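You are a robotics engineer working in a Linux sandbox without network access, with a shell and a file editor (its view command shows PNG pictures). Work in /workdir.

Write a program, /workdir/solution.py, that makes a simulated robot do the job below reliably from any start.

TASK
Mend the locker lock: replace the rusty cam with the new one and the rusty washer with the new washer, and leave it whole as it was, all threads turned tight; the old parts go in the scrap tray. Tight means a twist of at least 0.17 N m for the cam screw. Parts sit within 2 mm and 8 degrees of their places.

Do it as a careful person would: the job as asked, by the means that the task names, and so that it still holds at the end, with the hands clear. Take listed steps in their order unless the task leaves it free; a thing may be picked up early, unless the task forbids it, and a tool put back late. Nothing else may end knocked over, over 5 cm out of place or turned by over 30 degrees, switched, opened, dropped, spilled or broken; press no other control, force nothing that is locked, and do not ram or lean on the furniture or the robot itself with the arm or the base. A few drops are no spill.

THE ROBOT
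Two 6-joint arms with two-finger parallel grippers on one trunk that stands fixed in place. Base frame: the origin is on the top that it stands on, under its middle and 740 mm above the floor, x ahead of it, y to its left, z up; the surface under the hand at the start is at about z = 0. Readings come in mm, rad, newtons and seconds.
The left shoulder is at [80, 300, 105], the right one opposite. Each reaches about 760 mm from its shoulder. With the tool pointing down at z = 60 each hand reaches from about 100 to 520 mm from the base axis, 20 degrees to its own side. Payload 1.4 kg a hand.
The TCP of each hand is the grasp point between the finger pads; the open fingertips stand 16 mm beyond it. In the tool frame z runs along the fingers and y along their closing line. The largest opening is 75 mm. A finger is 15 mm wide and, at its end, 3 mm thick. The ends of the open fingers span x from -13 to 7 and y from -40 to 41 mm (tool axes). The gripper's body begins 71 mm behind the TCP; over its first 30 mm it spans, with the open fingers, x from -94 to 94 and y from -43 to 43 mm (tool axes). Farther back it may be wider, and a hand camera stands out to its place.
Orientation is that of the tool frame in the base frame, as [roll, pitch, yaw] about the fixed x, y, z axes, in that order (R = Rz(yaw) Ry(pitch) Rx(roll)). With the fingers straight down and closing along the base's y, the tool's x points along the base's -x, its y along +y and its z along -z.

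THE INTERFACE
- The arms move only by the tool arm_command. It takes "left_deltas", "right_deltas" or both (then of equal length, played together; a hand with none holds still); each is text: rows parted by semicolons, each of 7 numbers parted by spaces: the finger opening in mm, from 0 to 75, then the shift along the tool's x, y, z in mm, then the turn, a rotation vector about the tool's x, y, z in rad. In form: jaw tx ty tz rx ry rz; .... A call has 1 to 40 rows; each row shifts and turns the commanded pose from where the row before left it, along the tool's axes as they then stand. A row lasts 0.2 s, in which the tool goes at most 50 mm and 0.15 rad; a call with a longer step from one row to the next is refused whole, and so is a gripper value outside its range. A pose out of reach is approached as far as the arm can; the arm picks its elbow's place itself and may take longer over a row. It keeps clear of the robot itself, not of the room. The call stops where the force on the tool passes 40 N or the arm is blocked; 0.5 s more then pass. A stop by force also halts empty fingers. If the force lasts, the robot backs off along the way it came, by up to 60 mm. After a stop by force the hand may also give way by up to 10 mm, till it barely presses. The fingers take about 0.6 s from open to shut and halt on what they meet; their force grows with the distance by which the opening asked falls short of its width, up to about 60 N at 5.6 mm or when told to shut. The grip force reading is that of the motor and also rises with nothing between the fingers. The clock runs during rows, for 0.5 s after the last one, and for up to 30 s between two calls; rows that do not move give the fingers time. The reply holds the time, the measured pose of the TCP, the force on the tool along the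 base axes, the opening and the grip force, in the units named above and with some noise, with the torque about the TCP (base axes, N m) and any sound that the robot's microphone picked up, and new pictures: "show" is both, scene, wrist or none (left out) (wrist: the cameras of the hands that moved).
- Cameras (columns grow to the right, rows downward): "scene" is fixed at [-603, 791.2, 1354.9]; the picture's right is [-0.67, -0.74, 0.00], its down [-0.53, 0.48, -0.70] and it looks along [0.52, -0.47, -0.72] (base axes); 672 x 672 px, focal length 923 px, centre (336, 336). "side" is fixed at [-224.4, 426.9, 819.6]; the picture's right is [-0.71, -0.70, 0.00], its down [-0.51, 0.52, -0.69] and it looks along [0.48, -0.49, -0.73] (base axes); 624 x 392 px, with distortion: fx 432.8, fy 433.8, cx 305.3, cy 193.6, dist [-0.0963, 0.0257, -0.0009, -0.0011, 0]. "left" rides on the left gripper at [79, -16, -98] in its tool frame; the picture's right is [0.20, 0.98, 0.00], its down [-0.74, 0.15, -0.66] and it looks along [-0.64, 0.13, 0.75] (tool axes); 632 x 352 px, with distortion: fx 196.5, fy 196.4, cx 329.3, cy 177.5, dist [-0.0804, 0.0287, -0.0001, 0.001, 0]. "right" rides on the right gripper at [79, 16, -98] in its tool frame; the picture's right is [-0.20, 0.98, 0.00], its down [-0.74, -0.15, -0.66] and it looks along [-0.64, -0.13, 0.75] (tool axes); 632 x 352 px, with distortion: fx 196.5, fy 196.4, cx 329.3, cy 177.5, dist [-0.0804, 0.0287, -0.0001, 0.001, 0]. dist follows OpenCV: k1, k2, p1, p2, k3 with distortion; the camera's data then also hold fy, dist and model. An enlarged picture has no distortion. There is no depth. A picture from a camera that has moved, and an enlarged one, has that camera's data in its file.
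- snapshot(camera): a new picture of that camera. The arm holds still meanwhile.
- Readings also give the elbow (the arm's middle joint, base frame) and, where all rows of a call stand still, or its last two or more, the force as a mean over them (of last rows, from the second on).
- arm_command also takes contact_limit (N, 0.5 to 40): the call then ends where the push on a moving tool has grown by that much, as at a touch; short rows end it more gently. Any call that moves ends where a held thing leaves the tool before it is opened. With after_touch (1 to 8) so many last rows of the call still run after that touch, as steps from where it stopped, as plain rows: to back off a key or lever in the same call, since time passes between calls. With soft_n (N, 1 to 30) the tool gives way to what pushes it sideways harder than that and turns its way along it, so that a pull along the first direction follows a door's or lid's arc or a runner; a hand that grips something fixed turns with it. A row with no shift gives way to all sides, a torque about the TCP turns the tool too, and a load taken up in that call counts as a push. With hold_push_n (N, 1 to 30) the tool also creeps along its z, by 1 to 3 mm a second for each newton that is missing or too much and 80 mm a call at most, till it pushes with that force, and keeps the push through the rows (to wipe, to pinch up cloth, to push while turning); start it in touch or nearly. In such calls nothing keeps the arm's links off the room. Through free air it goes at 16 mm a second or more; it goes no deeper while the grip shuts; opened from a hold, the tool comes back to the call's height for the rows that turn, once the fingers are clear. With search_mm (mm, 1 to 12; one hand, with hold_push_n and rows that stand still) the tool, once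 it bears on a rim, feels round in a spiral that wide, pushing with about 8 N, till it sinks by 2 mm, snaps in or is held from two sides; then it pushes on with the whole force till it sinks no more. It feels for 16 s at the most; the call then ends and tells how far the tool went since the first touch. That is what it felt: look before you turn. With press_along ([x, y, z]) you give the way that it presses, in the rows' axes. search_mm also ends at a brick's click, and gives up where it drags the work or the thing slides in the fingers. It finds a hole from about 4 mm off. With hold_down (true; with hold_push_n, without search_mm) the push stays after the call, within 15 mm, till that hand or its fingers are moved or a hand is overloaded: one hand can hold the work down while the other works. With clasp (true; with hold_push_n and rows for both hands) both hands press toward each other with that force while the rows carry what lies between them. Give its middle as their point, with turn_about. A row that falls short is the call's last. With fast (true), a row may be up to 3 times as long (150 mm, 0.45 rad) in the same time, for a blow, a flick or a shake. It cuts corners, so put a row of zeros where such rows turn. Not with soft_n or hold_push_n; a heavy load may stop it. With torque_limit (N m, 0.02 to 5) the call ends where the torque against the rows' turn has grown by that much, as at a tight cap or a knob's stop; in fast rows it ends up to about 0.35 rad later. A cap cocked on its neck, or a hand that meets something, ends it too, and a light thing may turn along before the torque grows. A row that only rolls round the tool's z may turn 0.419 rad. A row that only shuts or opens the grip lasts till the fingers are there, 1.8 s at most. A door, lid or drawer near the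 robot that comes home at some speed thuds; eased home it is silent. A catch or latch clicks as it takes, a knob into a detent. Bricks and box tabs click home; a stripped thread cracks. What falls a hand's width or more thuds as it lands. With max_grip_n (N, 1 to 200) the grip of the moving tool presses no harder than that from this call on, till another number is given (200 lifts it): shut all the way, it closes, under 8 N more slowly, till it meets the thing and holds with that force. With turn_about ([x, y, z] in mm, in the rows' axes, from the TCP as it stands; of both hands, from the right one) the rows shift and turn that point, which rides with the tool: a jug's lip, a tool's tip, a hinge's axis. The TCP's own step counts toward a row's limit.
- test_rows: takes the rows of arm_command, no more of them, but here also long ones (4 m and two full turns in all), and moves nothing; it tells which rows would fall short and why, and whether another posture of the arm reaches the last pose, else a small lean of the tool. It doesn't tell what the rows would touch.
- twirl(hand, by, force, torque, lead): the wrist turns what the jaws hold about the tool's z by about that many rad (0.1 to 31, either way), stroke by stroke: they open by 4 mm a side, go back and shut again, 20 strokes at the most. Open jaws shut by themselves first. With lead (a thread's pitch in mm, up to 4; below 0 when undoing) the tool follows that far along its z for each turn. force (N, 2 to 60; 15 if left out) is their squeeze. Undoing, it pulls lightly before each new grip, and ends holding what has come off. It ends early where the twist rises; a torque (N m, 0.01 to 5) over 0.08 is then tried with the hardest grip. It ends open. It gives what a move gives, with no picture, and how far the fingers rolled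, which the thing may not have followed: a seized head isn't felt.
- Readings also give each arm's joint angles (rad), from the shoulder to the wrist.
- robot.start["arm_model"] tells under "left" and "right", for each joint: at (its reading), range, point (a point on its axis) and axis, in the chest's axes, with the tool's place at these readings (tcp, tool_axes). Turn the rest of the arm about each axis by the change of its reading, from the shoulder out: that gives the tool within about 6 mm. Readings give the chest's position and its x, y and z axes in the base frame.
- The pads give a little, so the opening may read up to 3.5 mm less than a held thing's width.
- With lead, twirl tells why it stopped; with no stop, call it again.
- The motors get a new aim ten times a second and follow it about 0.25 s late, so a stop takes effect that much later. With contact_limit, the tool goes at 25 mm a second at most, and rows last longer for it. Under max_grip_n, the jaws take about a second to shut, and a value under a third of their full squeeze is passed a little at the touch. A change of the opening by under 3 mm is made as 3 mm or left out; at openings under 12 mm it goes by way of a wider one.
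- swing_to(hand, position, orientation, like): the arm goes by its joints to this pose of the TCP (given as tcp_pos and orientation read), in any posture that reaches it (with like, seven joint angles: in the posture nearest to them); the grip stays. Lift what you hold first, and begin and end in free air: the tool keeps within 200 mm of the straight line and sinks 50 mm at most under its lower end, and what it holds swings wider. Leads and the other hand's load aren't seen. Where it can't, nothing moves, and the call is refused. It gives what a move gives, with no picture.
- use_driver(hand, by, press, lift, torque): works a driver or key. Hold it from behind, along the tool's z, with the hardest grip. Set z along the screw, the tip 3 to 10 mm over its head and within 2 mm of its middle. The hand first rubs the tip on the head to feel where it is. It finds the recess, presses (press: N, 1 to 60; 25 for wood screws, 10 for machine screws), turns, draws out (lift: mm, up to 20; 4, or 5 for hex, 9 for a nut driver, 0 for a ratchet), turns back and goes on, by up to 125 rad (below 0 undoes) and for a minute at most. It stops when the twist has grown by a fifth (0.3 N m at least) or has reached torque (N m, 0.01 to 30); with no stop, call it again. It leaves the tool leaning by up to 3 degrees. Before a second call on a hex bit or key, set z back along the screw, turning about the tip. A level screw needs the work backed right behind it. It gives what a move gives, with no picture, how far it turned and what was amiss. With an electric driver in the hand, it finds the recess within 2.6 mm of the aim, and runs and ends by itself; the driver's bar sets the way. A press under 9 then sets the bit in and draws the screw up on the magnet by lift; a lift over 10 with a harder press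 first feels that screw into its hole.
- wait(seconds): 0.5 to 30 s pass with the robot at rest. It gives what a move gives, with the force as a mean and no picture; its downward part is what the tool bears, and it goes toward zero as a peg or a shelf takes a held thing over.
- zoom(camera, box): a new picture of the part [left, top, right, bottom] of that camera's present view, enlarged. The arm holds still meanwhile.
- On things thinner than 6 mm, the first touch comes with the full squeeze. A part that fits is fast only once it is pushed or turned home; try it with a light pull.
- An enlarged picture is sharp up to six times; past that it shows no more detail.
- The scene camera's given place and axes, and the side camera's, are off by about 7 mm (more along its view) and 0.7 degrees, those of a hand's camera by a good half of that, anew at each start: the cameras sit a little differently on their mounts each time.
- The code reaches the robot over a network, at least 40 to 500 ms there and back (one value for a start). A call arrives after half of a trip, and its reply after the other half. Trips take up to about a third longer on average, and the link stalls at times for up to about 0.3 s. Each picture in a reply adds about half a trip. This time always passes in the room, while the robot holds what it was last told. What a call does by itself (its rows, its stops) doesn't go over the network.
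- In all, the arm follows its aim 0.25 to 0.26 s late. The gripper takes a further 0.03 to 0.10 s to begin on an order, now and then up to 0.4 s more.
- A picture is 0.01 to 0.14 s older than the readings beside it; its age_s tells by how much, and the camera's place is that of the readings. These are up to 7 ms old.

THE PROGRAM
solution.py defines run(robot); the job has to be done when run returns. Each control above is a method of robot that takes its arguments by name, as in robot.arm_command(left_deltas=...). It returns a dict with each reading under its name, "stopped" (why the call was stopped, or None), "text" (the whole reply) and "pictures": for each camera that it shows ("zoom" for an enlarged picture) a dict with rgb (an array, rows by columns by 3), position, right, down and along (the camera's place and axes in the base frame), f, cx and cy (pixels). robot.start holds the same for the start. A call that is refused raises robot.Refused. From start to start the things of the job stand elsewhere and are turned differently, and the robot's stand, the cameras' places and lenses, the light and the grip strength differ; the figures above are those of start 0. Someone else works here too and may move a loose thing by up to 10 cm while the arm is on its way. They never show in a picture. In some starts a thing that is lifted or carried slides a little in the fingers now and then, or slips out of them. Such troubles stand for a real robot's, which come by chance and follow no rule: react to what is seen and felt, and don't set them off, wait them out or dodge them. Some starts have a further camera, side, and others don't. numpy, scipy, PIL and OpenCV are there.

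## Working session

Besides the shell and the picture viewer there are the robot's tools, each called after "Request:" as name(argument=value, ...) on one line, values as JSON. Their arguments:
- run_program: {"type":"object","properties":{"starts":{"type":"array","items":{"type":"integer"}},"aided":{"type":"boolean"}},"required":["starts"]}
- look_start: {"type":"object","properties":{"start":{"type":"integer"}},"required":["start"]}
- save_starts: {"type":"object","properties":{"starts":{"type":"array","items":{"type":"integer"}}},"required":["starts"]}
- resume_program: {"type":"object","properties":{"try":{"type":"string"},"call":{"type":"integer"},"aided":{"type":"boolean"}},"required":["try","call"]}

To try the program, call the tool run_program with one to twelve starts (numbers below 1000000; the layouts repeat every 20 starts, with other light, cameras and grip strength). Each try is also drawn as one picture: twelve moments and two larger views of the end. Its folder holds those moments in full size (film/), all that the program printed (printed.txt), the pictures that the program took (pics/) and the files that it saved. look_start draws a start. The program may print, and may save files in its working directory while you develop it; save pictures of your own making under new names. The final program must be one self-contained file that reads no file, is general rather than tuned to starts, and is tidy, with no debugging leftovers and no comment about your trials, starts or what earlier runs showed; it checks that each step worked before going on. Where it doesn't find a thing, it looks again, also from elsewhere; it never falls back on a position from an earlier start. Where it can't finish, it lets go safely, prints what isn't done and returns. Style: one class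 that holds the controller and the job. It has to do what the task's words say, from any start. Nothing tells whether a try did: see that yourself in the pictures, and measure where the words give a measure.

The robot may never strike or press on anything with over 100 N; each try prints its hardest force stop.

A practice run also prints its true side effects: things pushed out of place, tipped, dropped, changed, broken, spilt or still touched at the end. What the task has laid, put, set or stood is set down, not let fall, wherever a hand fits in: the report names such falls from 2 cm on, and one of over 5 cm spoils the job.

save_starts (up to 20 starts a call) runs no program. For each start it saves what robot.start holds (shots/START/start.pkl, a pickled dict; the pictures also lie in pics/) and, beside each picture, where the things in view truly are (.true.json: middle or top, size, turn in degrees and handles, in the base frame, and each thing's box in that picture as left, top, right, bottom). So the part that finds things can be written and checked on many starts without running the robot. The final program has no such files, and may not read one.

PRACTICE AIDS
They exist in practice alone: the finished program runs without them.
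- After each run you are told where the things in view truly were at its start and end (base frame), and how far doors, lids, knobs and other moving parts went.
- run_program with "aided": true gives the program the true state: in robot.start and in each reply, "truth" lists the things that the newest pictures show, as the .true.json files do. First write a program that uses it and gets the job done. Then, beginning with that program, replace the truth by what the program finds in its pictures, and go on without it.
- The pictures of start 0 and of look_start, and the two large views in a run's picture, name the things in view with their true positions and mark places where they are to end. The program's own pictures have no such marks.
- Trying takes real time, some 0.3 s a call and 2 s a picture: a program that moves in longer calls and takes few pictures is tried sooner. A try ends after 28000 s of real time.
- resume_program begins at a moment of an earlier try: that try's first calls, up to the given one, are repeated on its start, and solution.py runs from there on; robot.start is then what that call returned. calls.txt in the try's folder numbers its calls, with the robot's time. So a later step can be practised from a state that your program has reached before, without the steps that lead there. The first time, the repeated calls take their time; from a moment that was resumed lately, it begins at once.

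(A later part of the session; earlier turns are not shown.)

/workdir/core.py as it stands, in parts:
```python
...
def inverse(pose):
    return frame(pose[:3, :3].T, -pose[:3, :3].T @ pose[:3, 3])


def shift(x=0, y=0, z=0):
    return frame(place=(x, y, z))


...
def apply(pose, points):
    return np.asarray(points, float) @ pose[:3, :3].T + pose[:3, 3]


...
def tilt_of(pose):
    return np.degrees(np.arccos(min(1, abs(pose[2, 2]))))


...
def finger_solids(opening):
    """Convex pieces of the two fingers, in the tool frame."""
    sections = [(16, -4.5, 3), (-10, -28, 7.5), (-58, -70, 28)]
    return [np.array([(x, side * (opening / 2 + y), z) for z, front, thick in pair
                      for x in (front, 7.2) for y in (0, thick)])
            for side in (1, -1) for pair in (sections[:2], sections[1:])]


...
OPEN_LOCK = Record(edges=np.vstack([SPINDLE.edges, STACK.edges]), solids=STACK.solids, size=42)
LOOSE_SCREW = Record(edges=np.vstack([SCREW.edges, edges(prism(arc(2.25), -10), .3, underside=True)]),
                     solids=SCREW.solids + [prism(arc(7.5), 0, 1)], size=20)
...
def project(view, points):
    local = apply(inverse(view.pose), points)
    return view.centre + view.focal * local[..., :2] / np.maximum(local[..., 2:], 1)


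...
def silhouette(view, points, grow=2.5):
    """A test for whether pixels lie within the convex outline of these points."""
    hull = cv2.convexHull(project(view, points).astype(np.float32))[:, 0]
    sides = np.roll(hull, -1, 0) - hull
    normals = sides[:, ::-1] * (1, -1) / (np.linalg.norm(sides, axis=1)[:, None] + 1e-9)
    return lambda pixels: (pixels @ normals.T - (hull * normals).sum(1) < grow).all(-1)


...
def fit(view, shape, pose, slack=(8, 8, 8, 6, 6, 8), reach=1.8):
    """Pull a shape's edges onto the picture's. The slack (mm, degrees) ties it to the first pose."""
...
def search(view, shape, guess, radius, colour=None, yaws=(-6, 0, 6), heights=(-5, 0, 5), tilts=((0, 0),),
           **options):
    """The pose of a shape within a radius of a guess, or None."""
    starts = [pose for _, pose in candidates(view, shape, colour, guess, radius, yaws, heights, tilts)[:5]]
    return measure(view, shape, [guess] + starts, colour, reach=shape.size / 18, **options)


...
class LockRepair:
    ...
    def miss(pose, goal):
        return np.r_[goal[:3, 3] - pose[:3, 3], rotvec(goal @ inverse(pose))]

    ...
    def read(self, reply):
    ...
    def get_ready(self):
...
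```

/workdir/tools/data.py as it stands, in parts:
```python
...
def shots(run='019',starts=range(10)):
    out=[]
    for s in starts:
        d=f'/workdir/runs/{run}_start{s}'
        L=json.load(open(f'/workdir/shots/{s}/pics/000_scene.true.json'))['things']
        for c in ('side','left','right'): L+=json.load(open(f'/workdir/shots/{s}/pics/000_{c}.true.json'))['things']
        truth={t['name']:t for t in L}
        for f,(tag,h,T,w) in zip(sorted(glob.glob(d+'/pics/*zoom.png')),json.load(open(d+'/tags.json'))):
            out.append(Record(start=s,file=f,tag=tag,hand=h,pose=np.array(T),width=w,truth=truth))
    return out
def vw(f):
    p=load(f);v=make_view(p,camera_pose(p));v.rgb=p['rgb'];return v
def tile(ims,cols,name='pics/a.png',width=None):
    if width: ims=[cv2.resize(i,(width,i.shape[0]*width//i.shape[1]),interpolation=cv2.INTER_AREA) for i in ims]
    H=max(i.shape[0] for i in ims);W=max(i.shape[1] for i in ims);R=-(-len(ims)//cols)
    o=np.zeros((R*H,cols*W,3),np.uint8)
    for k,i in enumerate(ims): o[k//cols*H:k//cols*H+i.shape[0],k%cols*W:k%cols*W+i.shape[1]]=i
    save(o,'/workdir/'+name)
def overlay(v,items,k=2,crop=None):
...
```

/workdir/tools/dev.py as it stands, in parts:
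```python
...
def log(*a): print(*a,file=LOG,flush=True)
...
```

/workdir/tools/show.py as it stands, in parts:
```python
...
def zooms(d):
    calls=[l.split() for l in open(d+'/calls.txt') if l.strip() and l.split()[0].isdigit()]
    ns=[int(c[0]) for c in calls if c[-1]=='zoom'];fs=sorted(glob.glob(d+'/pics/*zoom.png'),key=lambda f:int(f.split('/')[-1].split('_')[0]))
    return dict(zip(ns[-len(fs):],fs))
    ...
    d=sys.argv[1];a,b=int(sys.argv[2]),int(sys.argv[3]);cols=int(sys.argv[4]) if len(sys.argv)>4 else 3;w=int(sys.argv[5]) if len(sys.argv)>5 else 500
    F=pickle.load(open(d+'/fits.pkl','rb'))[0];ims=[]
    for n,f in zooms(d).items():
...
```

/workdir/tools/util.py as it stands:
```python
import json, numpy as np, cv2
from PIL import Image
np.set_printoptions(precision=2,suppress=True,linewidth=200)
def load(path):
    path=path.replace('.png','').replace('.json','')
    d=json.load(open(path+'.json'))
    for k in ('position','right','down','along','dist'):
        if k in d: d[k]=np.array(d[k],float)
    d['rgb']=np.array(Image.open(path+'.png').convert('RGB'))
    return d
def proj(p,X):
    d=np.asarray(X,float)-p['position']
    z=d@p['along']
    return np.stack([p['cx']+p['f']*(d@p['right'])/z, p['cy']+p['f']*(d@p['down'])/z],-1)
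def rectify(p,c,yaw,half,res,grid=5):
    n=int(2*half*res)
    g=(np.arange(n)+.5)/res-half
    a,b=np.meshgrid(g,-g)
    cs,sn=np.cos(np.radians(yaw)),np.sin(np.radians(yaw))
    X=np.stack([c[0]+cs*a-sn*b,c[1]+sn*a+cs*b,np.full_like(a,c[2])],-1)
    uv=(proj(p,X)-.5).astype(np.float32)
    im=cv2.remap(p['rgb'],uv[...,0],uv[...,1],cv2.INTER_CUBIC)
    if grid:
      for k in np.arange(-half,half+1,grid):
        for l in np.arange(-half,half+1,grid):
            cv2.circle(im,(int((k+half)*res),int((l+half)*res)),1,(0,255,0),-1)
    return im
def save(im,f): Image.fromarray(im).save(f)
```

```bash
cd /workdir; grep -H "SOUND\|STOP" runs/048_*/log.txt | grep -v "torque grew" | cut -c1-220; awk '$1>=100 && $1<=150' runs/048_start43/log.txt | cut -c1-140 | tail -30; python3 - <<'E'
import sys; sys.path[:0]=['/workdir','/workdir/tools']
from data import *
np.set_printoptions(precision=2,suppress=True,linewidth=200)
for r in sorted(glob.glob('runs/048_start*')):
  print(r)
  for f in sorted(glob.glob(r+'/*.pkl'),key=lambda f:0 if 'fits' in f else pickle.load(open(f,'rb'))['n']):
    if 'fits' in f: continue
    d=pickle.load(open(f,'rb'));print('   ',f.split('/')[-1][:-4].ljust(20),d['n'],*[(np.array(LockRepair.miss(h.pose,h.command))*[1,1,1,57,57,57]).round(1) for h in d['hands']])
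E
```

```text
runs/048_start43/log.txt:153 STOP stopped in row 4 (left hand): the held thing left the tool; the commanded pose is now the measured one
runs/048_start47/log.txt:158 STOP stopped in row 1 (left hand): the held thing left the tool; the commanded pose is now the measured one
runs/048_start47/log.txt:440 SOUND right hand out of reach, approached as far as the arm can: row 1 (row 1: the arm would meet the robot's body; short by 4.0 mm and 0.017 rad)
runs/048_start47/log.txt:465 SOUND right hand out of reach, approached as far as the arm can: row 1 (row 1: the arm would meet the robot's body; short by 10.0 mm and 0.035 rad)
runs/048_start47/log.txt:472 SOUND right hand out of reach, approached as far as the arm can: row 1 (row 1: the arm would meet the robot's body; short by 9.0 mm and 0.035 rad)
runs/048_start47/log.txt:475 SOUND right hand out of reach, approached as far as the arm can: row 1 (row 1: the arm would meet the robot's body; short by 9.0 mm and 0.035 rad)
runs/048_start47/log.txt:478 SOUND right hand out of reach, approached as far as the arm can: row 1 (row 1: the arm would meet the robot's body; short by 8.0 mm and 0.035 rad)
runs/048_start47/log.txt:481 SOUND right hand out of reach, approached as far as the arm can: row 1 (row 1: the arm would meet the robot's body; short by 8.0 mm and 0.035 rad)
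runs/048_start47/log.txt:484 SOUND right hand out of reach, approached as far as the arm can: row 1 (row 1: the arm would meet the robot's body; short by 6.0 mm and 0.035 rad)
runs/048_start47/log.txt:497 SOUND right hand out of reach, approached as far as the arm can: row 1 (row 1: the arm would meet the robot's body; short by 12.0 mm and 0.035 rad)
runs/048_start47/log.txt:500 SOUND right hand out of reach, approached as far as the arm can: row 1 (row 1: the arm would meet the robot's body; short by 6.0 mm and 0.017 rad)
runs/048_start47/log.txt:503 SOUND right hand out of reach, approached as far as the arm can: row 1 (row 1: the arm would meet the robot's body; short by 7.0 mm and 0.035 rad)
runs/048_start47/log.txt:506 SOUND right hand out of reach, approached as far as the arm can: row 1 (row 1: the arm would meet the robot's body; short by 8.0 mm and 0.035 rad)
runs/048_start47/log.txt:509 SOUND right hand out of reach, approached as far as the arm can: row 1 (row 1: the arm would meet the robot's body; short by 12.0 mm and 0.052 rad)
runs/048_start47/log.txt:512 SOUND right hand out of reach, approached as far as the arm can: row 1 (row 1: the arm would meet the robot's body; short by 14.0 mm and 0.052 rad)
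runs/048_start47/log.txt:515 SOUND right hand out of reach, approached as far as the arm can: row 1 (row 1: the arm would meet the robot's body; short by 14.0 mm and 0.052 rad)
runs/048_start47/log.txt:518 SOUND right hand out of reach, approached as far as the arm can: row 1 (row 1: the arm would meet the robot's body; short by 14.0 mm and 0.052 rad)
runs/048_start47/log.txt:521 SOUND right hand out of reach, approached as far as the arm can: row 1 (row 1: the arm would meet the robot's body; short by 14.0 mm and 0.052 rad)
runs/048_start47/log.txt:524 SOUND right hand out of reach, approached as far as the arm can: row 1 (row 1: the arm would meet the robot's body; short by 14.0 mm and 0.052 rad)
runs/048_start47/log.txt:527 SOUND right hand out of reach, approached as far as the arm can: row 1 (row 1: the arm would meet the robot's body; short by 11.0 mm and 0.052 rad)
runs/048_start47/log.txt:530 SOUND right hand out of reach, approached as far as the arm can: row 1 (row 1: the arm would meet the robot's body; short by 14.0 mm and 0.052 rad)
runs/048_start47/log.txt:533 SOUND right hand out of reach, approached as far as the arm can: row 1 (row 1: the arm would meet the robot's body; short by 13.0 mm and 0.052 rad)
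runs/048_start47/log.txt:536 SOUND right hand out of reach, approached as far as the arm can: row 1 (row 1: the arm would meet the robot's body; short by 14.0 mm and 0.052 rad)
runs/048_start47/log.txt:538 SOUND right hand out of reach, approached as far as the arm can: row 1 (row 1: the arm would meet the robot's body; short by 19.0 mm and 0.07 rad)
runs/048_start47/log.txt:541 SOUND right hand out of reach, approached as far as the arm can: row 1 (row 1: the arm would meet the robot's body; short by 15.0 mm and 0.07 rad)
runs/048_start47/log.txt:544 SOUND right hand out of reach, approached as far as the arm can: row 1 (row 1: the arm would meet the robot's body; short by 17.0 mm and 0.07 rad)
runs/048_start47/log.txt:547 SOUND right hand out of reach, approached as far as the arm can: row 1 (row 1: the arm would meet the robot's body; short by 16.0 mm and 0.07 rad)
runs/048_start56/log.txt:186 STOP stopped in row 3 (right hand): the held thing left the tool; the commanded pose is now the measured one
runs/048_start58/log.txt:184 STOP stopped in row 4 (left hand): the held thing left the tool; the commanded pose is now the measured one
114   fit STACK OK 0.88 0.51 [299.39 -32.06  62.2 ] yaw 94.9 [-2.3 -0.6]
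114   fit SCREW OK 0.58 0.55 [299.11 -32.19  66.81] yaw 94.9 [-2.4 -0.6]
114   screw height 4.62 []
116   trim True 2 [ 6.2  0.7 -2.3] -> [-1.06  0.29  0.23] [ 1.2 -1.1 -0.3]
117 pinch_head ['.', np.float64(-57.15)] -> True w 60.0 9.1 t 220.1
118   twist 210 {'pull': 14} did 208.3 rise 1.9 w 9.1 -0.05 60.3 
119   twist -15 {'pull': 8} did -12.5 rise -0.4 w 9.1 0.04 59.7 
122   fit STACK OK 0.88 0.50 [299.53 -31.99  62.38] yaw 94.9 [-2.3 -0.4]
122   fit SCREW OK 0.60 0.55 [299.24 -32.13  67.54] yaw 94.9 [-2.3 -0.4]
122   screw height 5.17 []
124   trim True 2 [ 5.9  1.1 -1.8] -> [-0.15 -0.21  0.25] [ 1.2 -1.3 -0.2]
125 pinch_head ['.', np.float64(-57.15)] -> True w 60.0 8.8 t 238.5
126   twist 210 {'pull': 14} did 208.6 rise 1.6 w 8.9 -0.03 59.7 
127   twist -15 {'pull': 8} did -12.8 rise -0.5 w 8.9 0.06 60.2 
130   fit STACK OK 0.89 0.48 [299.31 -31.7   62.32] yaw 94.7 [-2.4 -0.6]
130   fit SCREW OK 0.60 0.53 [299.02 -31.85  68.01] yaw 94.7 [-2.4 -0.6]
130   screw height 5.7 []
132   trim True 2 [ 5.7  2.  -1.8] -> [ 0.32 -0.   -0.18] [ 1.5 -1.  -0.4]
133 pinch_head ['.', np.float64(-57.15)] -> True w 60.0 9.2 t 257.2
134   twist 210 {'pull': 14} did 207.9 rise 7.4 w 9.1 -0.02 59.8 
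134 MARK unscrew 263.7
134   plan left rusty cam (15,) cost 5.1 h180 l5 open 38
134   plan right rusty cam (15,) cost 5.1 h0 l0 open 38
137   fit ? OK 0.85 0.65 [303.76 -38.13  62.37] yaw 90.2 [-0.8 -1.1]
137   plan left rusty cam (8,) cost 6.6 h180 l10 open 38
139   fit ? OK 0.88 0.59 [301.87 -39.72  62.77] yaw 90.3 [-0.8 -1.1]
144   trim True 5 [-1.9 -1.5 -9.3] -> [-0.63  0.12 -0.06] [-0.  -0.3  0. ]
145   fit ? OK 0.84 0.64 [302.66 -39.23  62.87] yaw 90.5 [-0.8 -1. ]
147   trim True 2 [ 0.   2.1 -7.2] -> [-0.1  -0.61 -0.43] [-0.7 -0.9 -0.1]
149 pick ['.', 'rusty cam'] -> True w 22.1 9.1 t 292.1
runs/048_start40
    get_ready            51 [ 2.8  1.5 -3.6  0.3 -0.2  0.8] [ 3.4 -1.3  3.1  0.3 -1.6 -0.8]
    unscrew              158 [-0.6 -0.2 -2.   0.1 -0.1  0.3] [-0.6  4.   1.8  2.  -0.4  2.3]
    scrap_rusty_cam      188 [ 0.6  0.1  7.1 -0.  -1.3  0.2] [-2.   2.9 -1.4  0.9  1.1 -0.5]
    scrap_rusty_washer   213 [ 0.5 -0.6  9.  -0.2 -1.4  0.1] [-2.4  2.8 -0.9  0.7  0.9 -0.4]
    fit_new_new_washer   318 [-0.9  1.  -4.6  1.1  0.8  0. ] [-1.5  1.7  0.2  0.3  0.4 -0.2]
    fit_new_new_cam      461 [-1.4  2.6 -7.3  1.5  0.9  0.1] [-1.1  0.9  0.9  0.   0.2 -0. ]
    start_thread         488 [-1.6  3.  -2.2  0.6  1.1  0.7] [-0.5 -0.5  8.5  0.3 -0.4 -0.1]
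runs/048_start42
    get_ready            28 [ 3.   3.5 -2.9  0.3 -0.2 -0.8] [-3.9 -3.   1.4 -0.5 -0.  -2. ]
    unscrew              156 [ 0.9  0.6 -1.3  0.1 -0.1 -0.4] [-2.1  2.2  0.5  0.9  0.2  2.8]
    park_screw           182 [ 0.8  0.5 -1.2  0.1 -0.1 -0.4] [ 2.4  2.1 12.8  1.1 -1.2 -0. ]
    scrap_rusty_cam      208 [ 0.8  0.4 -1.1  0.1 -0.1 -0.3] [-5.8 -5.1  8.1 -0.2 -0.  -0.2]
    scrap_rusty_washer   234 [ 0.6  0.3 -1.3  0.1 -0.1 -0.3] [-2.8 -1.5 18.3  1.6 -0.6 -0.2]
    fit_new_new_washer   418 [ 0.5  0.2 -1.2  0.1  0.  -0.2] [ 0.7  0.2  9.4  0.3 -1.  -0. ]
    fit_new_new_cam      471 [ 0.4  0.2 -1.2  0.1  0.  -0.2] [ 0.8  0.9  8.8  0.5 -0.9  0. ]
    unpark_screw         481 [ 0.4  0.2 -1.2  0.1  0.  -0.2] [ 1.5  1.7 13.1  0.9 -1.2  0.1]
    start_thread         499 [ 0.4  0.1 -1.2  0.1  0.  -0.2] [ 0.4 -0.1  9.3  0.2 -0.8 -0.1]
runs/048_start43
    get_ready            34 [ 5.2  3.4 -2.9  0.6 -0.7 -0.5] [ 5.4  0.1  6.5  1.4 -1.8 -2.4]
    unscrew              134 [ 1.   0.8 -1.3  0.3 -0.2 -0.1] [-2.2  6.7  6.7  2.5 -0.4  2.7]
    scrap_rusty_cam      188 [-1.2 -0.   8.1  0.  -0.8  0.1] [-1.5  3.9 -2.6  1.5  1.4 -1.2]
    scrap_rusty_washer   208 [-2.2 -1.  10.6  0.1 -0.8 -0. ] [-1.5  3.9 -2.5  1.5  1.4 -1.1]
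    fit_new_new_washer   260 [-1.6  2.3  1.3  0.8  0.6  0. ] [-1.4  3.9 -2.5  1.4  1.4 -1.1]
    fit_new_new_cam      332 [-0.7  1.   2.4  0.5  0.4  0. ] [-1.3  3.8 -2.5  1.4  1.3 -1.1]
    start_thread         363 [ 3.7 -1.  -0.6 -1.1 -0.3 -0.3] [ 3.4  4.2 20.8  1.1 -0.5 -0. ]
runs/048_start45
    get_ready            26 [ 5.7  4.3 -3.1  0.5 -0.6 -0.3] [ 2.2 -2.3  1.9  0.4 -1.4 -1.4]
    unscrew              134 [ 1.3  1.7 -0.7  0.2 -0.3 -0.3] [-1.6  4.2  1.   1.3 -0.6  2.7]
    park_screw           186 [-2.   2.  -1.9  0.5  1.5  0.6] [ 0.2  0.5 12.5  0.8 -0.5  0. ]
    scrap_rusty_cam      205 [-2.5  1.3 -1.6  0.4  1.4  0.5] [-1.4 -2.4 15.   1.1 -0.3  0.1]
    scrap_rusty_washer   230 [-2.1  0.8 -1.1  0.5  1.1  0.4] [-1.3 -2.1  9.6  0.3 -0.  -0. ]
    fit_new_new_washer   268 [-1.8  0.5 -0.5  0.4  0.8  0.2] [-0.  -0.1  9.8  0.4 -0.8  0. ]
    fit_new_new_cam      311 [-1.3  0.4 -0.1  0.3  0.6  0.2] [ 0.2 -0.3  9.9  0.5 -0.7 -0. ]
    unpark_screw         321 [-1.3  0.3 -0.1  0.4  0.5  0.1] [ 0.8  1.2 12.7  1.1 -0.6 -0. ]
    start_thread         344 [-1.   0.3 -0.   0.3  0.5  0.1] [-0.7 -0.5  8.3  0.1 -0.6 -0. ]
runs/048_start47
    get_ready            40 [ 5.7  3.1 -3.   0.1 -0.4 -0.6] [ 3.5 -1.7  2.9  0.4 -2.1 -1.4]
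    unscrew              141 [ 1.5  1.  -0.7 -0.  -0.  -0.2] [-1.2  6.3  2.5  2.2 -0.2  2.6]
    scrap_rusty_cam      163 [-1.6  0.3  9.2  0.1 -0.6  0. ] [-1.6  3.1 -1.6  1.5  1.4 -0.9]
    scrap_rusty_washer   185 [-1.5  0.4 10.4 -0.1 -0.6  0.1] [-1.4  3.1 -1.5  1.4  1.4 -0.8]
    park_screw           666 [ 1.9 -0.1 -0.6 -0.  -0.3  0.3] [-0.4  0.  12.2  0.6 -0.3  0.1]
runs/048_start53
    get_ready            30 [ 5.4  4.2 -3.3  0.1 -0.2 -0.6] [-0.3  0.   2.   0.6 -0.7 -1.6]
    unscrew              138 [ 1.3  1.8 -1.  -0.1 -0.1 -0.2] [-3.7  2.1  0.4  1.2  0.   2.7]
    park_screw           162 [ 1.2  1.8 -0.8 -0.1 -0.1 -0.2] [-0.1  1.3  8.6  0.6 -0.5 -0. ]
    scrap_rusty_cam      185 [ 1.3  1.3 -0.5 -0.1 -0.1 -0.2] [-0.1 -4.1 16.7  1.4 -0.5  0.2]
    scrap_rusty_washer   210 [ 1.2  1.2 -0.4 -0.1 -0.1 -0.1] [-3.  -9.3  7.2 -0.5  0.2 -0.1]
    fit_new_new_washer   354 [ 1.   1.  -0.2 -0.1 -0.1 -0.1] [ 0.8  1.  11.8  0.8 -1.  -0.1]
    fit_new_new_cam      385 [ 0.9  1.  -0.1 -0.1 -0.1  0. ] [-0.2 -0.3  9.7  0.4 -0.7  0. ]
runs/048_start56
    get_ready            26 [ 6.8  5.1 -3.9  0.5 -0.6 -0.6] [-4.4 -2.7  2.  -0.  -0.1 -2.1]
    unscrew              136 [ 1.3  1.5 -1.7  0.2 -0.2 -0.3] [-1.4  4.1  0.7  1.4 -0.2  2.9]
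    park_screw           211 [ 6.7  3.2 -3.8  0.3 -0.8  0.6] [ 0.8  2.  12.6  1.2 -0.8  0.1]
runs/048_start58
    get_ready            30 [ 6.2  2.4 -0.2  0.5 -0.7 -0.6] [ 0.3 -1.5  3.3  0.9 -0.7 -1.6]
    unscrew              140 [ 1.2 -0.3  2.1  0.3 -0.2 -0.3] [-1.   4.6  1.6  2.  -0.7  2.6]
    scrap_rusty_cam      164 [-0.6 -0.9 11.6 -0.1 -1.  -0.2] [-2.2 -1.1 -2.5 -0.4  1.3 -1. ]
    scrap_rusty_washer   219 [-1.6  1.  13.4 -0.4 -1.1  0.1] [-3.1 -0.7 -2.6 -0.3  1.4 -0.9]
    park_screw           254 [-1.4 -3.4  2.  -0.7  0.5 -0.5] [ 2.5  2.1 12.4  0.5 -0.2 -0.3]
    fit_new_new_washer   464 [-0.9 -3.3  0.8 -0.6  0.4 -0.3] [ 1.   0.7 11.4  0.3 -0.2  0. ]
    fit_new_new_cam      504 [-0.5 -3.1  0.8 -0.4  0.3 -0.3] [-0.5 -0.7  7.5 -0.2  0.3 -0.2]
    unpark_screw         555 [-0.1 -2.8  0.5 -0.3  0.2 -0.2] [ 1.4  2.7 13.   0.4 -0.3 -0.1]
    start_thread         710 [ 0.7 -2.7  0.7 -0.2  0.1 -0.1] [ 0.1  0.5 10.1 -0.   0.1  0. ]
```

```bash
cd /workdir; awk '$1>=149 && $1<=190' runs/048_start43/log.txt | cut -c1-130; echo; awk '$1>=150 && $1<=164' runs/048_start47/log.txt | cut -c1-130; echo; awk '$1>=176 && $1<=220' runs/048_start58/log.txt | cut -c1-130
```

```text
149 pick ['.', 'rusty cam'] -> True w 22.1 9.1 t 292.1
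151   fit TRAY OK 0.55 0.44 [296.33 333.    30.  ] yaw 112.0 [0. 0.]
153 STOP stopped in row 4 (left hand): the held thing left the tool; the commanded pose is now the measured one
157 let_go ['left', 34] ->  w 34.0 9.1 t 308.5
157 lay_down ['left', 'tray'] -> True w 34.0 9.1 t 308.5
159   fit TRAY OK 0.66 0.34 [278.39 332.88  30.  ] yaw -156.8 [-0. -0.]
159 find ['left', 'tray'] ->  w 34.0 9.1 t 309.7
159 in_tray ['rusty cam'] -> False w 34.0 9.1 t 309.7
159   plan left rusty cam (15,) cost 1.0 h180 l0 open 38
159   plan right rusty cam (15,) None
162   fit CAM OK 0.87 0.69 [276.44 347.17   8.5 ] yaw 157.2 [2.4 2.1]
162   plan left rusty cam (8,) cost 1.4 h180 l0 open 38
164   fit CAM OK 0.92 0.59 [279.73 345.54   6.08] yaw 156.9 [ 0.8 -1.3]
166   fit CAM OK 0.94 0.62 [279.59 345.84   7.82] yaw 157.2 [ 1.1 -1.7]
174   trim True 8 [ 1.   1.5 -8.5] -> [-0.06  0.03 -1.14] [ 0.2 -0.2 -0.1]
175   fit CAM OK 0.94 0.62 [279.29 346.12   7.62] yaw 157.3 [ 1.2 -1.8]
176   trim True 1 [-0.5  0.8 -8.2] -> [ 0.95 -0.39 -0.23] [ 0.5 -1.  -0.1]
178 pick ['.', 'rusty cam'] -> True w 22.6 9.0 t 334.0
181   fit TRAY OK 0.57 0.45 [294.73 336.41  30.  ] yaw 22.0 [-0. -0.]
186 let_go ['left', 34] ->  w 34.4 8.9 t 348.0
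186 lay_down ['left', 'tray'] -> True w 34.4 8.9 t 348.0
188   fit TRAY OK 0.77 0.50 [300.44 338.09  30.  ] yaw 21.6 [-0. -0.]
188 find ['left', 'tray'] ->  w 34.4 8.9 t 349.5
188 in_tray ['rusty cam'] -> True w 34.4 8.9 t 349.5
188 MARK scrap_rusty_cam 349.5
188   plan left rusty washer (15,) cost 5.2 h180 l10 open 46
188   plan right rusty washer (15,) cost 5.1 h0 l0 open 46
190   fit ? OK 0.89 0.75 [302.83 -38.94  58.93] yaw 90.3 [-0.6 -1.1]
190   plan left rusty washer (8,) cost 5.3 h180 l10 open 46

150   fit ? OK 0.74 0.64 [295.16 -90.45  65.06] yaw 95.6 [-0.7  1. ]
151   trim True 1 [ 0.2 -0.9 -6.5] -> [ 0.78 -0.88 -0.38] [-1.4 -1.2  0.1]
153 pick ['.', 'rusty cam'] -> True w 22.0 8.9 t 334.3
155   fit TRAY OK 0.61 0.41 [303.38 303.82  30.  ] yaw 122.0 [0. 0.]
158 STOP stopped in row 1 (left hand): the held thing left the tool; the commanded pose is now the measured one
161 let_go ['left', 34] ->  w 34.0 8.9 t 351.6
161 lay_down ['left', 'tray'] -> True w 34.0 8.9 t 351.6
163   fit TRAY OK 0.60 0.45 [304.24 298.04  30.  ] yaw 122.0 [-0. -0.]
163 find ['left', 'tray'] ->  w 34.0 8.9 t 353.2
163 in_tray ['rusty cam'] -> True w 34.0 8.9 t 353.2
163 MARK scrap_rusty_cam 353.2
163   plan left rusty washer (15,) cost 7.3 h180 l15 open 46
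163   plan right rusty washer (15,) cost 4.1 h270 l0 open 46

182   trim True 12 [ 0.6  1.2 -9.7] -> [ 0.31  1.11 -0.28] [-1.8 -0.9  0.3]
184 STOP stopped in row 4 (left hand): the held thing left the tool; the commanded pose is now the measured one
188 let_go ['left', 46] ->  w 46.2 9.0 t 402.1
188 pick ['.', 'rusty washer'] -> False w 46.2 9.0 t 402.1
190   fit ? OK 0.86 0.78 [ 297.16 -149.65   63.81] yaw 91.0 [0.4 2.7]
190 find ['left', 'rusty washer'] ->  w 46.2 9.0 t 403.4
190   plan left rusty washer (15,) cost 12.9 h225 l20 open 46
190   plan right rusty washer (15,) cost 4.1 h0 l0 open 46
192   fit ? OK 0.84 0.77 [ 297.1  -150.27   63.83] yaw 91.2 [-0.   2.8]
192   plan left rusty washer (8,) cost 12.7 h240 l20 open 46
194   fit ? OK 0.82 0.78 [ 297.22 -148.42   63.4 ] yaw 91.3 [-0.1  2.7]
196   trim True 2 [ 1.1  1.3 -9.8] -> [0.72 0.38 1.1 ] [-1.3 -0.6 -0. ]
197   fit ? OK 0.82 0.78 [ 296.34 -148.11   63.23] yaw 91.2 [-0.2  2.7]
208   trim True 11 [-0.1  0.8 -6.4] -> [0.28 0.12 0.38] [-1.4 -1.1  0.1]
210 pick ['.', 'rusty washer'] -> True w 30.2 9.0 t 438.7
212   fit TRAY OK 0.67 0.42 [356.07 237.93  30.  ] yaw 114.4 [0. 0.]
217 let_go ['left', 42] ->  w 42.0 9.0 t 455.2
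217 lay_down ['left', 'tray'] -> True w 42.0 9.0 t 455.2
219   fit TRAY OK 0.82 0.47 [354.29 237.52  30.  ] yaw -65.9 [-0.  0.]
219 find ['left', 'tray'] ->  w 42.0 9.0 t 456.8
219 in_tray ['rusty washer'] -> True w 42.0 9.0 t 456.8
219 MARK scrap_rusty_washer 456.8
220   plan left new washer (15,) cost 29.9 h225 l20 open 46
```

```bash
cd /workdir; python3 - <<'E'
import sys; sys.path[:0]=['/workdir','/workdir/tools']
from data import *; from show import zooms
ims=[]
for run,n in (('048_start43',147-2),('048_start43',151),('048_start43',159),('048_start43',162),('048_start43',181),('048_start43',188),('048_start47',155),('048_start47',163),('048_start58',170),('048_start56',157),('048_start56',185),('048_start56',188)):
    d='/workdir/runs/'+run;Z=zooms(d);n=min(Z,key=lambda k:abs(k-n));F=[x for x in pickle.load(open(d+'/fits.pkl','rb'))[0] if x[0]==n][-1]
    v=vw(Z[n]);v.pose=F[2];im=v.rgb.copy()
    for px,py in project(v,F[4]): cv2.circle(im,(int(px),int(py)),1,(0,255,0),-1)
    cv2.putText(im,f'{run[-2:]}/{n}',(5,25),0,.9,(255,255,0),2);ims.append(im)
tile(ims,3,width=420)
E
sed -n '150,160p' runs/048_start43/calls.txt; ls runs/048_start43/film; awk '$1>=136 && $1<=155' runs/048_start56/log.txt | cut -c1-130;  awk '$1>=164 && $1<=184' runs/048_start58/log.txt | cut -c1-130
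```

```text
150 298.2 s arm_command
151 298.2 s zoom
152 303.0 s arm_command
153 304.4 s arm_command
154 305.2 s swing_to
155 306.0 s arm_command
156 306.9 s arm_command
157 308.5 s arm_command
158 309.7 s arm_command
159 309.8 s zoom
160 310.5 s test_rows
00_0s.png
01_22s.png
02_60s.png
03_99s.png
04_129s.png
05_162s.png
06_216s.png
07_281s.png
08_356s.png
09_443s.png
10_581s.png
11_682s.png
136   twist 210 {'pull': 14} did 207.7 rise 13.3 w 9.2 -0.02 52.0 
136 MARK unscrew 281.7
136   plan left rusty cam (15,) cost 16.9 h180 l30 open 38
136   plan right rusty cam (15,) cost 5.5 h0 l5 open 38
139   fit ? OK 0.76 0.61 [ 293.33 -189.15   67.81] yaw 93.8 [4.  2.9]
139   plan left rusty cam (8,) cost 17.4 h180 l30 open 38
141   fit ? OK 0.73 0.62 [ 290.93 -187.92   65.62] yaw 93.6 [4.6 2.4]
146   trim True 5 [ -1.8   1.3 -14.1] -> [ 0.23 -0.45 -1.25] [-0.6 -0.5  0.2]
147   fit ? OK 0.73 0.61 [ 292.61 -186.81   65.24] yaw 93.8 [4.6 2.3]
151   trim True 4 [ 2.4 -0.7 -8.6] -> [ 0.92 -0.8   0.29] [-1.2 -0.4  0.2]
155 let_go ['left', 38] ->  w 38.0 9.0 t 318.1
155 pick ['.', 'rusty cam'] -> False w 38.0 9.0 t 318.1
164   fit TRAY OK 0.86 0.45 [355.86 241.8   30.  ] yaw 114.1 [0. 0.]
164 find ['left', 'tray'] ->  w 34.2 9.0 t 358.9
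164 in_tray ['rusty cam'] -> True w 34.2 9.0 t 358.9
164 MARK scrap_rusty_cam 358.9
164   plan left rusty washer (15,) cost 10.4 h180 l20 open 46
164   plan right rusty washer (15,) cost 4.1 h0 l5 open 46
166   fit ? OK 0.83 0.78 [ 296.52 -149.43   64.2 ] yaw 90.0 [0.5 2.2]
166   plan left rusty washer (8,) cost 10.0 h180 l20 open 46
168   fit ? OK 0.73 0.78 [ 296.62 -147.84   63.7 ] yaw 90.2 [0.3 2.3]
169   trim True 1 [ 0.2  3.9 -8.6] -> [ 0.14 -0.97 -0.26] [-1.6 -0.8  0. ]
170   fit ? OK 0.71 0.78 [ 296.74 -147.15   63.36] yaw 90.3 [0.4 2.4]
182   trim True 12 [ 0.6  1.2 -9.7] -> [ 0.31  1.11 -0.28] [-1.8 -0.9  0.3]
184 STOP stopped in row 4 (left hand): the held thing left the tool; the commanded pose is now the measured one
```

View /workdir/pics/a.png

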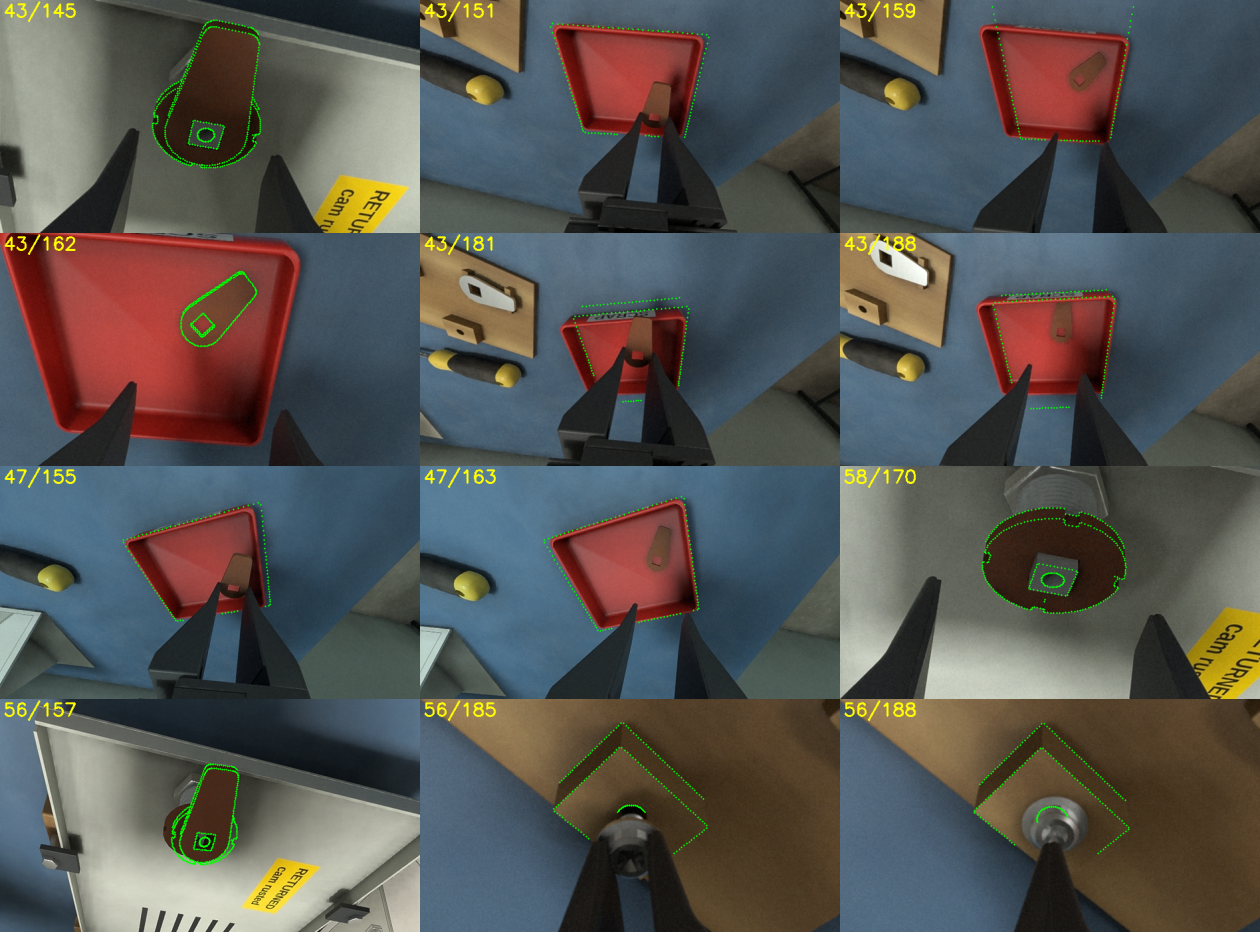

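```bash
cd /workdir; python3 - <<'E'
import sys; sys.path[:0]=['/workdir','/workdir/tools']
from data import *; from show import zooms
np.set_printoptions(precision=1,suppress=True,linewidth=200)
ims=[]
for d in sorted(glob.glob('/workdir/runs/048_start*')):
    Z=zooms(d);FF=[x for x in pickle.load(open(d+'/fits.pkl','rb'))[0] if x[1]=='LOOSE_SCREW']
    h=pickle.load(open(d+'/get_ready.pkl','rb'))['hands'][1]
    last=-99
    for F in FF:
        if F[0]-last<8: last=F[0];continue
        last=F[0]
        v=vw(Z[F[0]]);v.pose=F[2];tool=F[2]@inverse(h.mount);v.screens=[silhouette(v,apply(tool,s),4) for s in finger_solids(9)]
        starts=[F[3]@shift(x,0,z) for z in (-2,-1,0,1) for x in (-1,0,1)]
        f=max((fit(v,LOOSE_SCREW,p,slack=(1,1,1,1,4,.01),reach=.5) for p in starts),key=lambda f:f.score)
        print(d[-2:],F[0],'fingertips over flange underside',(inverse(F[3])@tool@shift(1.4,0,16))[:3,3],'free',(inverse(f.pose)@tool@shift(1.4,0,16))[:3,3],round(f.score,2),round(tilt_of(inverse(f.pose)@tool),1))
        o=overlay(v,[],2,(F[3][:3,3],13));o=cv2.resize(o,(210,210));cv2.putText(o,f'{d[-2:]}/{F[0]}',(5,20),0,.6,(255,255,0),2);ims.append(o)
tile(ims,6)
E
grep -h "twist 210" runs/048_start*/log.txt | awk '$9>4' | cut -c1-100
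```

```text
40 465 fingertips over flange underside [ 2.8 -0.2  1.6] free [ 1.7 -0.   3.6] 0.63 1.2
42 164 fingertips over flange underside [ 0.9 -0.1  1.7] free [ 1.5 -0.2  0.8] 0.71 0.1
42 484 fingertips over flange underside [-0.8  0.2  1.7] free [-0.5  0.1  1.2] 0.71 0.7
43 336 fingertips over flange underside [ 0.3 -0.2  1.7] free [ 1.2 -0.3  0.3] 0.71 0.8
45 159 fingertips over flange underside [ 1.6 -0.1  1.6] free [ 2.2 -0.3  0.7] 0.76 0.3
45 324 fingertips over flange underside [ 1.9 -0.1  1.6] free [ 2.4 -0.2  0.7] 0.75 0.8
47 340 fingertips over flange underside [ 2.7 -0.1  1.7] free [ 3.5 -0.2  0.2] 0.76 1.3
47 355 fingertips over flange underside [ 2.7 -0.1  1.9] free [ 3.4 -0.2  1. ] 0.76 5.1
47 368 fingertips over flange underside [ 2.9 -0.1  2.1] free [2.2 0.1 2.9] 0.66 7.7
47 554 fingertips over flange underside [ 2.6 -0.   1.7] free [ 3.4 -0.2  0.4] 0.77 0.7
53 144 fingertips over flange underside [ 1.8 -0.2  1.7] free [ 2.6 -0.4  0.4] 0.73 1.4
56 179 fingertips over flange underside [ 1.6 -0.1  1.6] free [ 2.3 -0.3  0.6] 0.69 0.4
58 226 fingertips over flange underside [ 1.7 -0.2  1.6] free [ 2.6 -0.3  0.2] 0.74 0.2
58 558 fingertips over flange underside [-0.8  0.1  1.6] free [ 0.  -0.1  0.5] 0.76 1.2
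58 681 fingertips over flange underside [-0.8 -0.   1.7] free [-0.1 -0.1  0.6] 0.73 0.7
158   twist 210 {'pull': 14} did 207.7 rise 12.2 w 9.1 0.0 60.0 
156   twist 210 {'pull': 14} did 207.2 rise 13.3 w 9.1 -0.01 52.9 
134   twist 210 {'pull': 14} did 207.9 rise 7.4 w 9.1 -0.02 59.8 
134   twist 210 {'pull': 14} did 207.6 rise 13.2 w 9.1 -0.04 54.0 
141   twist 210 {'pull': 14} did 207.8 rise 11.5 w 9.1 -0.03 51.5 
138   twist 210 {'pull': 14} did 207.3 rise 13.5 w 9.1 -0.02 59.2 
136   twist 210 {'pull': 14} did 207.7 rise 13.3 w 9.2 -0.02 52.0 
140   twist 210 {'pull': 14} did 207.6 rise 12.3 w 9.0 -0.01 59.9 
```

View /workdir/pics/a.png

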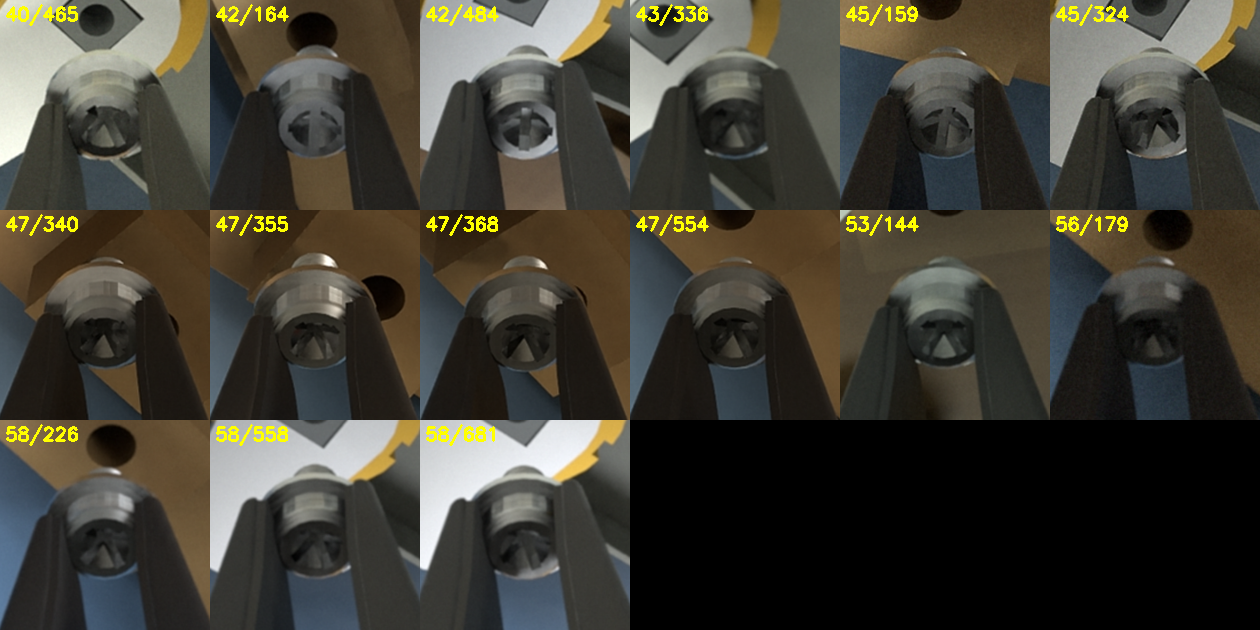

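```bash
cd /workdir; python3 - <<'E'
import sys,re; sys.path[:0]=['/workdir','/workdir/tools']
from data import *; from show import zooms
np.set_printoptions(precision=1,suppress=True,linewidth=200)
ims=[]
for d in sorted(glob.glob('/workdir/runs/04[268]_start*')):
    L=open(d+'/log.txt').read();m=re.search(r"(\d+) pick \['(.*)', 'rusty cam'\] -> True w ([\d.]+) ([\d.]+)",L)
    if not m: continue
    Z=zooms(d);F=[x for x in pickle.load(open(d+'/fits.pkl','rb'))[0] if x[0]>int(m[1])][0]
    k=0 if 20<float(m[3])<24 else 1;h=pickle.load(open(d+'/get_ready.pkl','rb'))['hands'][k]
    v=vw(Z[F[0]]);v.pose=F[2];tool=F[2]@inverse(h.mount)
    o=overlay(v,[],2,(apply(tool,(-8,0,16)),32));o=cv2.resize(o,(180,180));cv2.putText(o,f'{d.split("/")[-1].replace("_start","/")} {m[3+k]}',(5,20),0,.6,(255,255,0),2);ims.append(o)
tile(ims,7)
E
grep -h "plan .* rusty cam (8\|plan .* rusty cam (5" runs/04[268]_start*/log.txt
```

```text
162   plan left rusty cam (5,) cost 7.3 h180 l20 open 38
172   plan left rusty cam (5,) cost 8.2 h270 l5 open 59
199   plan right rusty cam (5,) cost 5.6 h0 l0 open 38
220   plan right rusty cam (5,) cost 3.0 h180 l10 open 38
239   plan right rusty cam (5,) cost 5.3 h180 l10 open 38
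148   plan left rusty cam (5,) cost 3.1 h180 l5 open 38
178   plan right rusty cam (5,) cost 4.4 h0 l0 open 38
181   plan right rusty cam (5,) cost 3.5 h0 l0 open 38
144   plan left rusty cam (5,) cost 5.0 h180 l15 open 38
157   plan right rusty cam (5,) cost 3.7 h0 l0 open 38
147   plan left rusty cam (5,) cost 5.4 h180 l15 open 38
173   plan left rusty cam (5,) cost 10.3 h180 l15 open 38
171   plan right rusty cam (5,) cost 6.2 h0 l0 open 38
161   plan left rusty cam (8,) cost 7.1 h180 l15 open 38
185   plan right rusty cam (8,) cost 5.9 h0 l5 open 38
137   plan left rusty cam (8,) cost 6.6 h180 l10 open 38
162   plan left rusty cam (8,) cost 1.4 h180 l0 open 38
137   plan left rusty cam (8,) cost 15.4 h180 l30 open 38
188   plan right rusty cam (8,) cost 7.0 h0 l0 open 38
144   plan left rusty cam (8,) cost 8.0 h180 l15 open 38
165   plan right rusty cam (8,) cost 6.1 h0 l0 open 38
139   plan left rusty cam (8,) cost 17.4 h180 l30 open 38
213   plan right rusty cam (8,) cost 6.2 h0 l15 open 38
229   plan right rusty cam (8,) cost 10.1 h0 l10 open 38
143   plan left rusty cam (8,) cost 9.9 h180 l20 open 38
```

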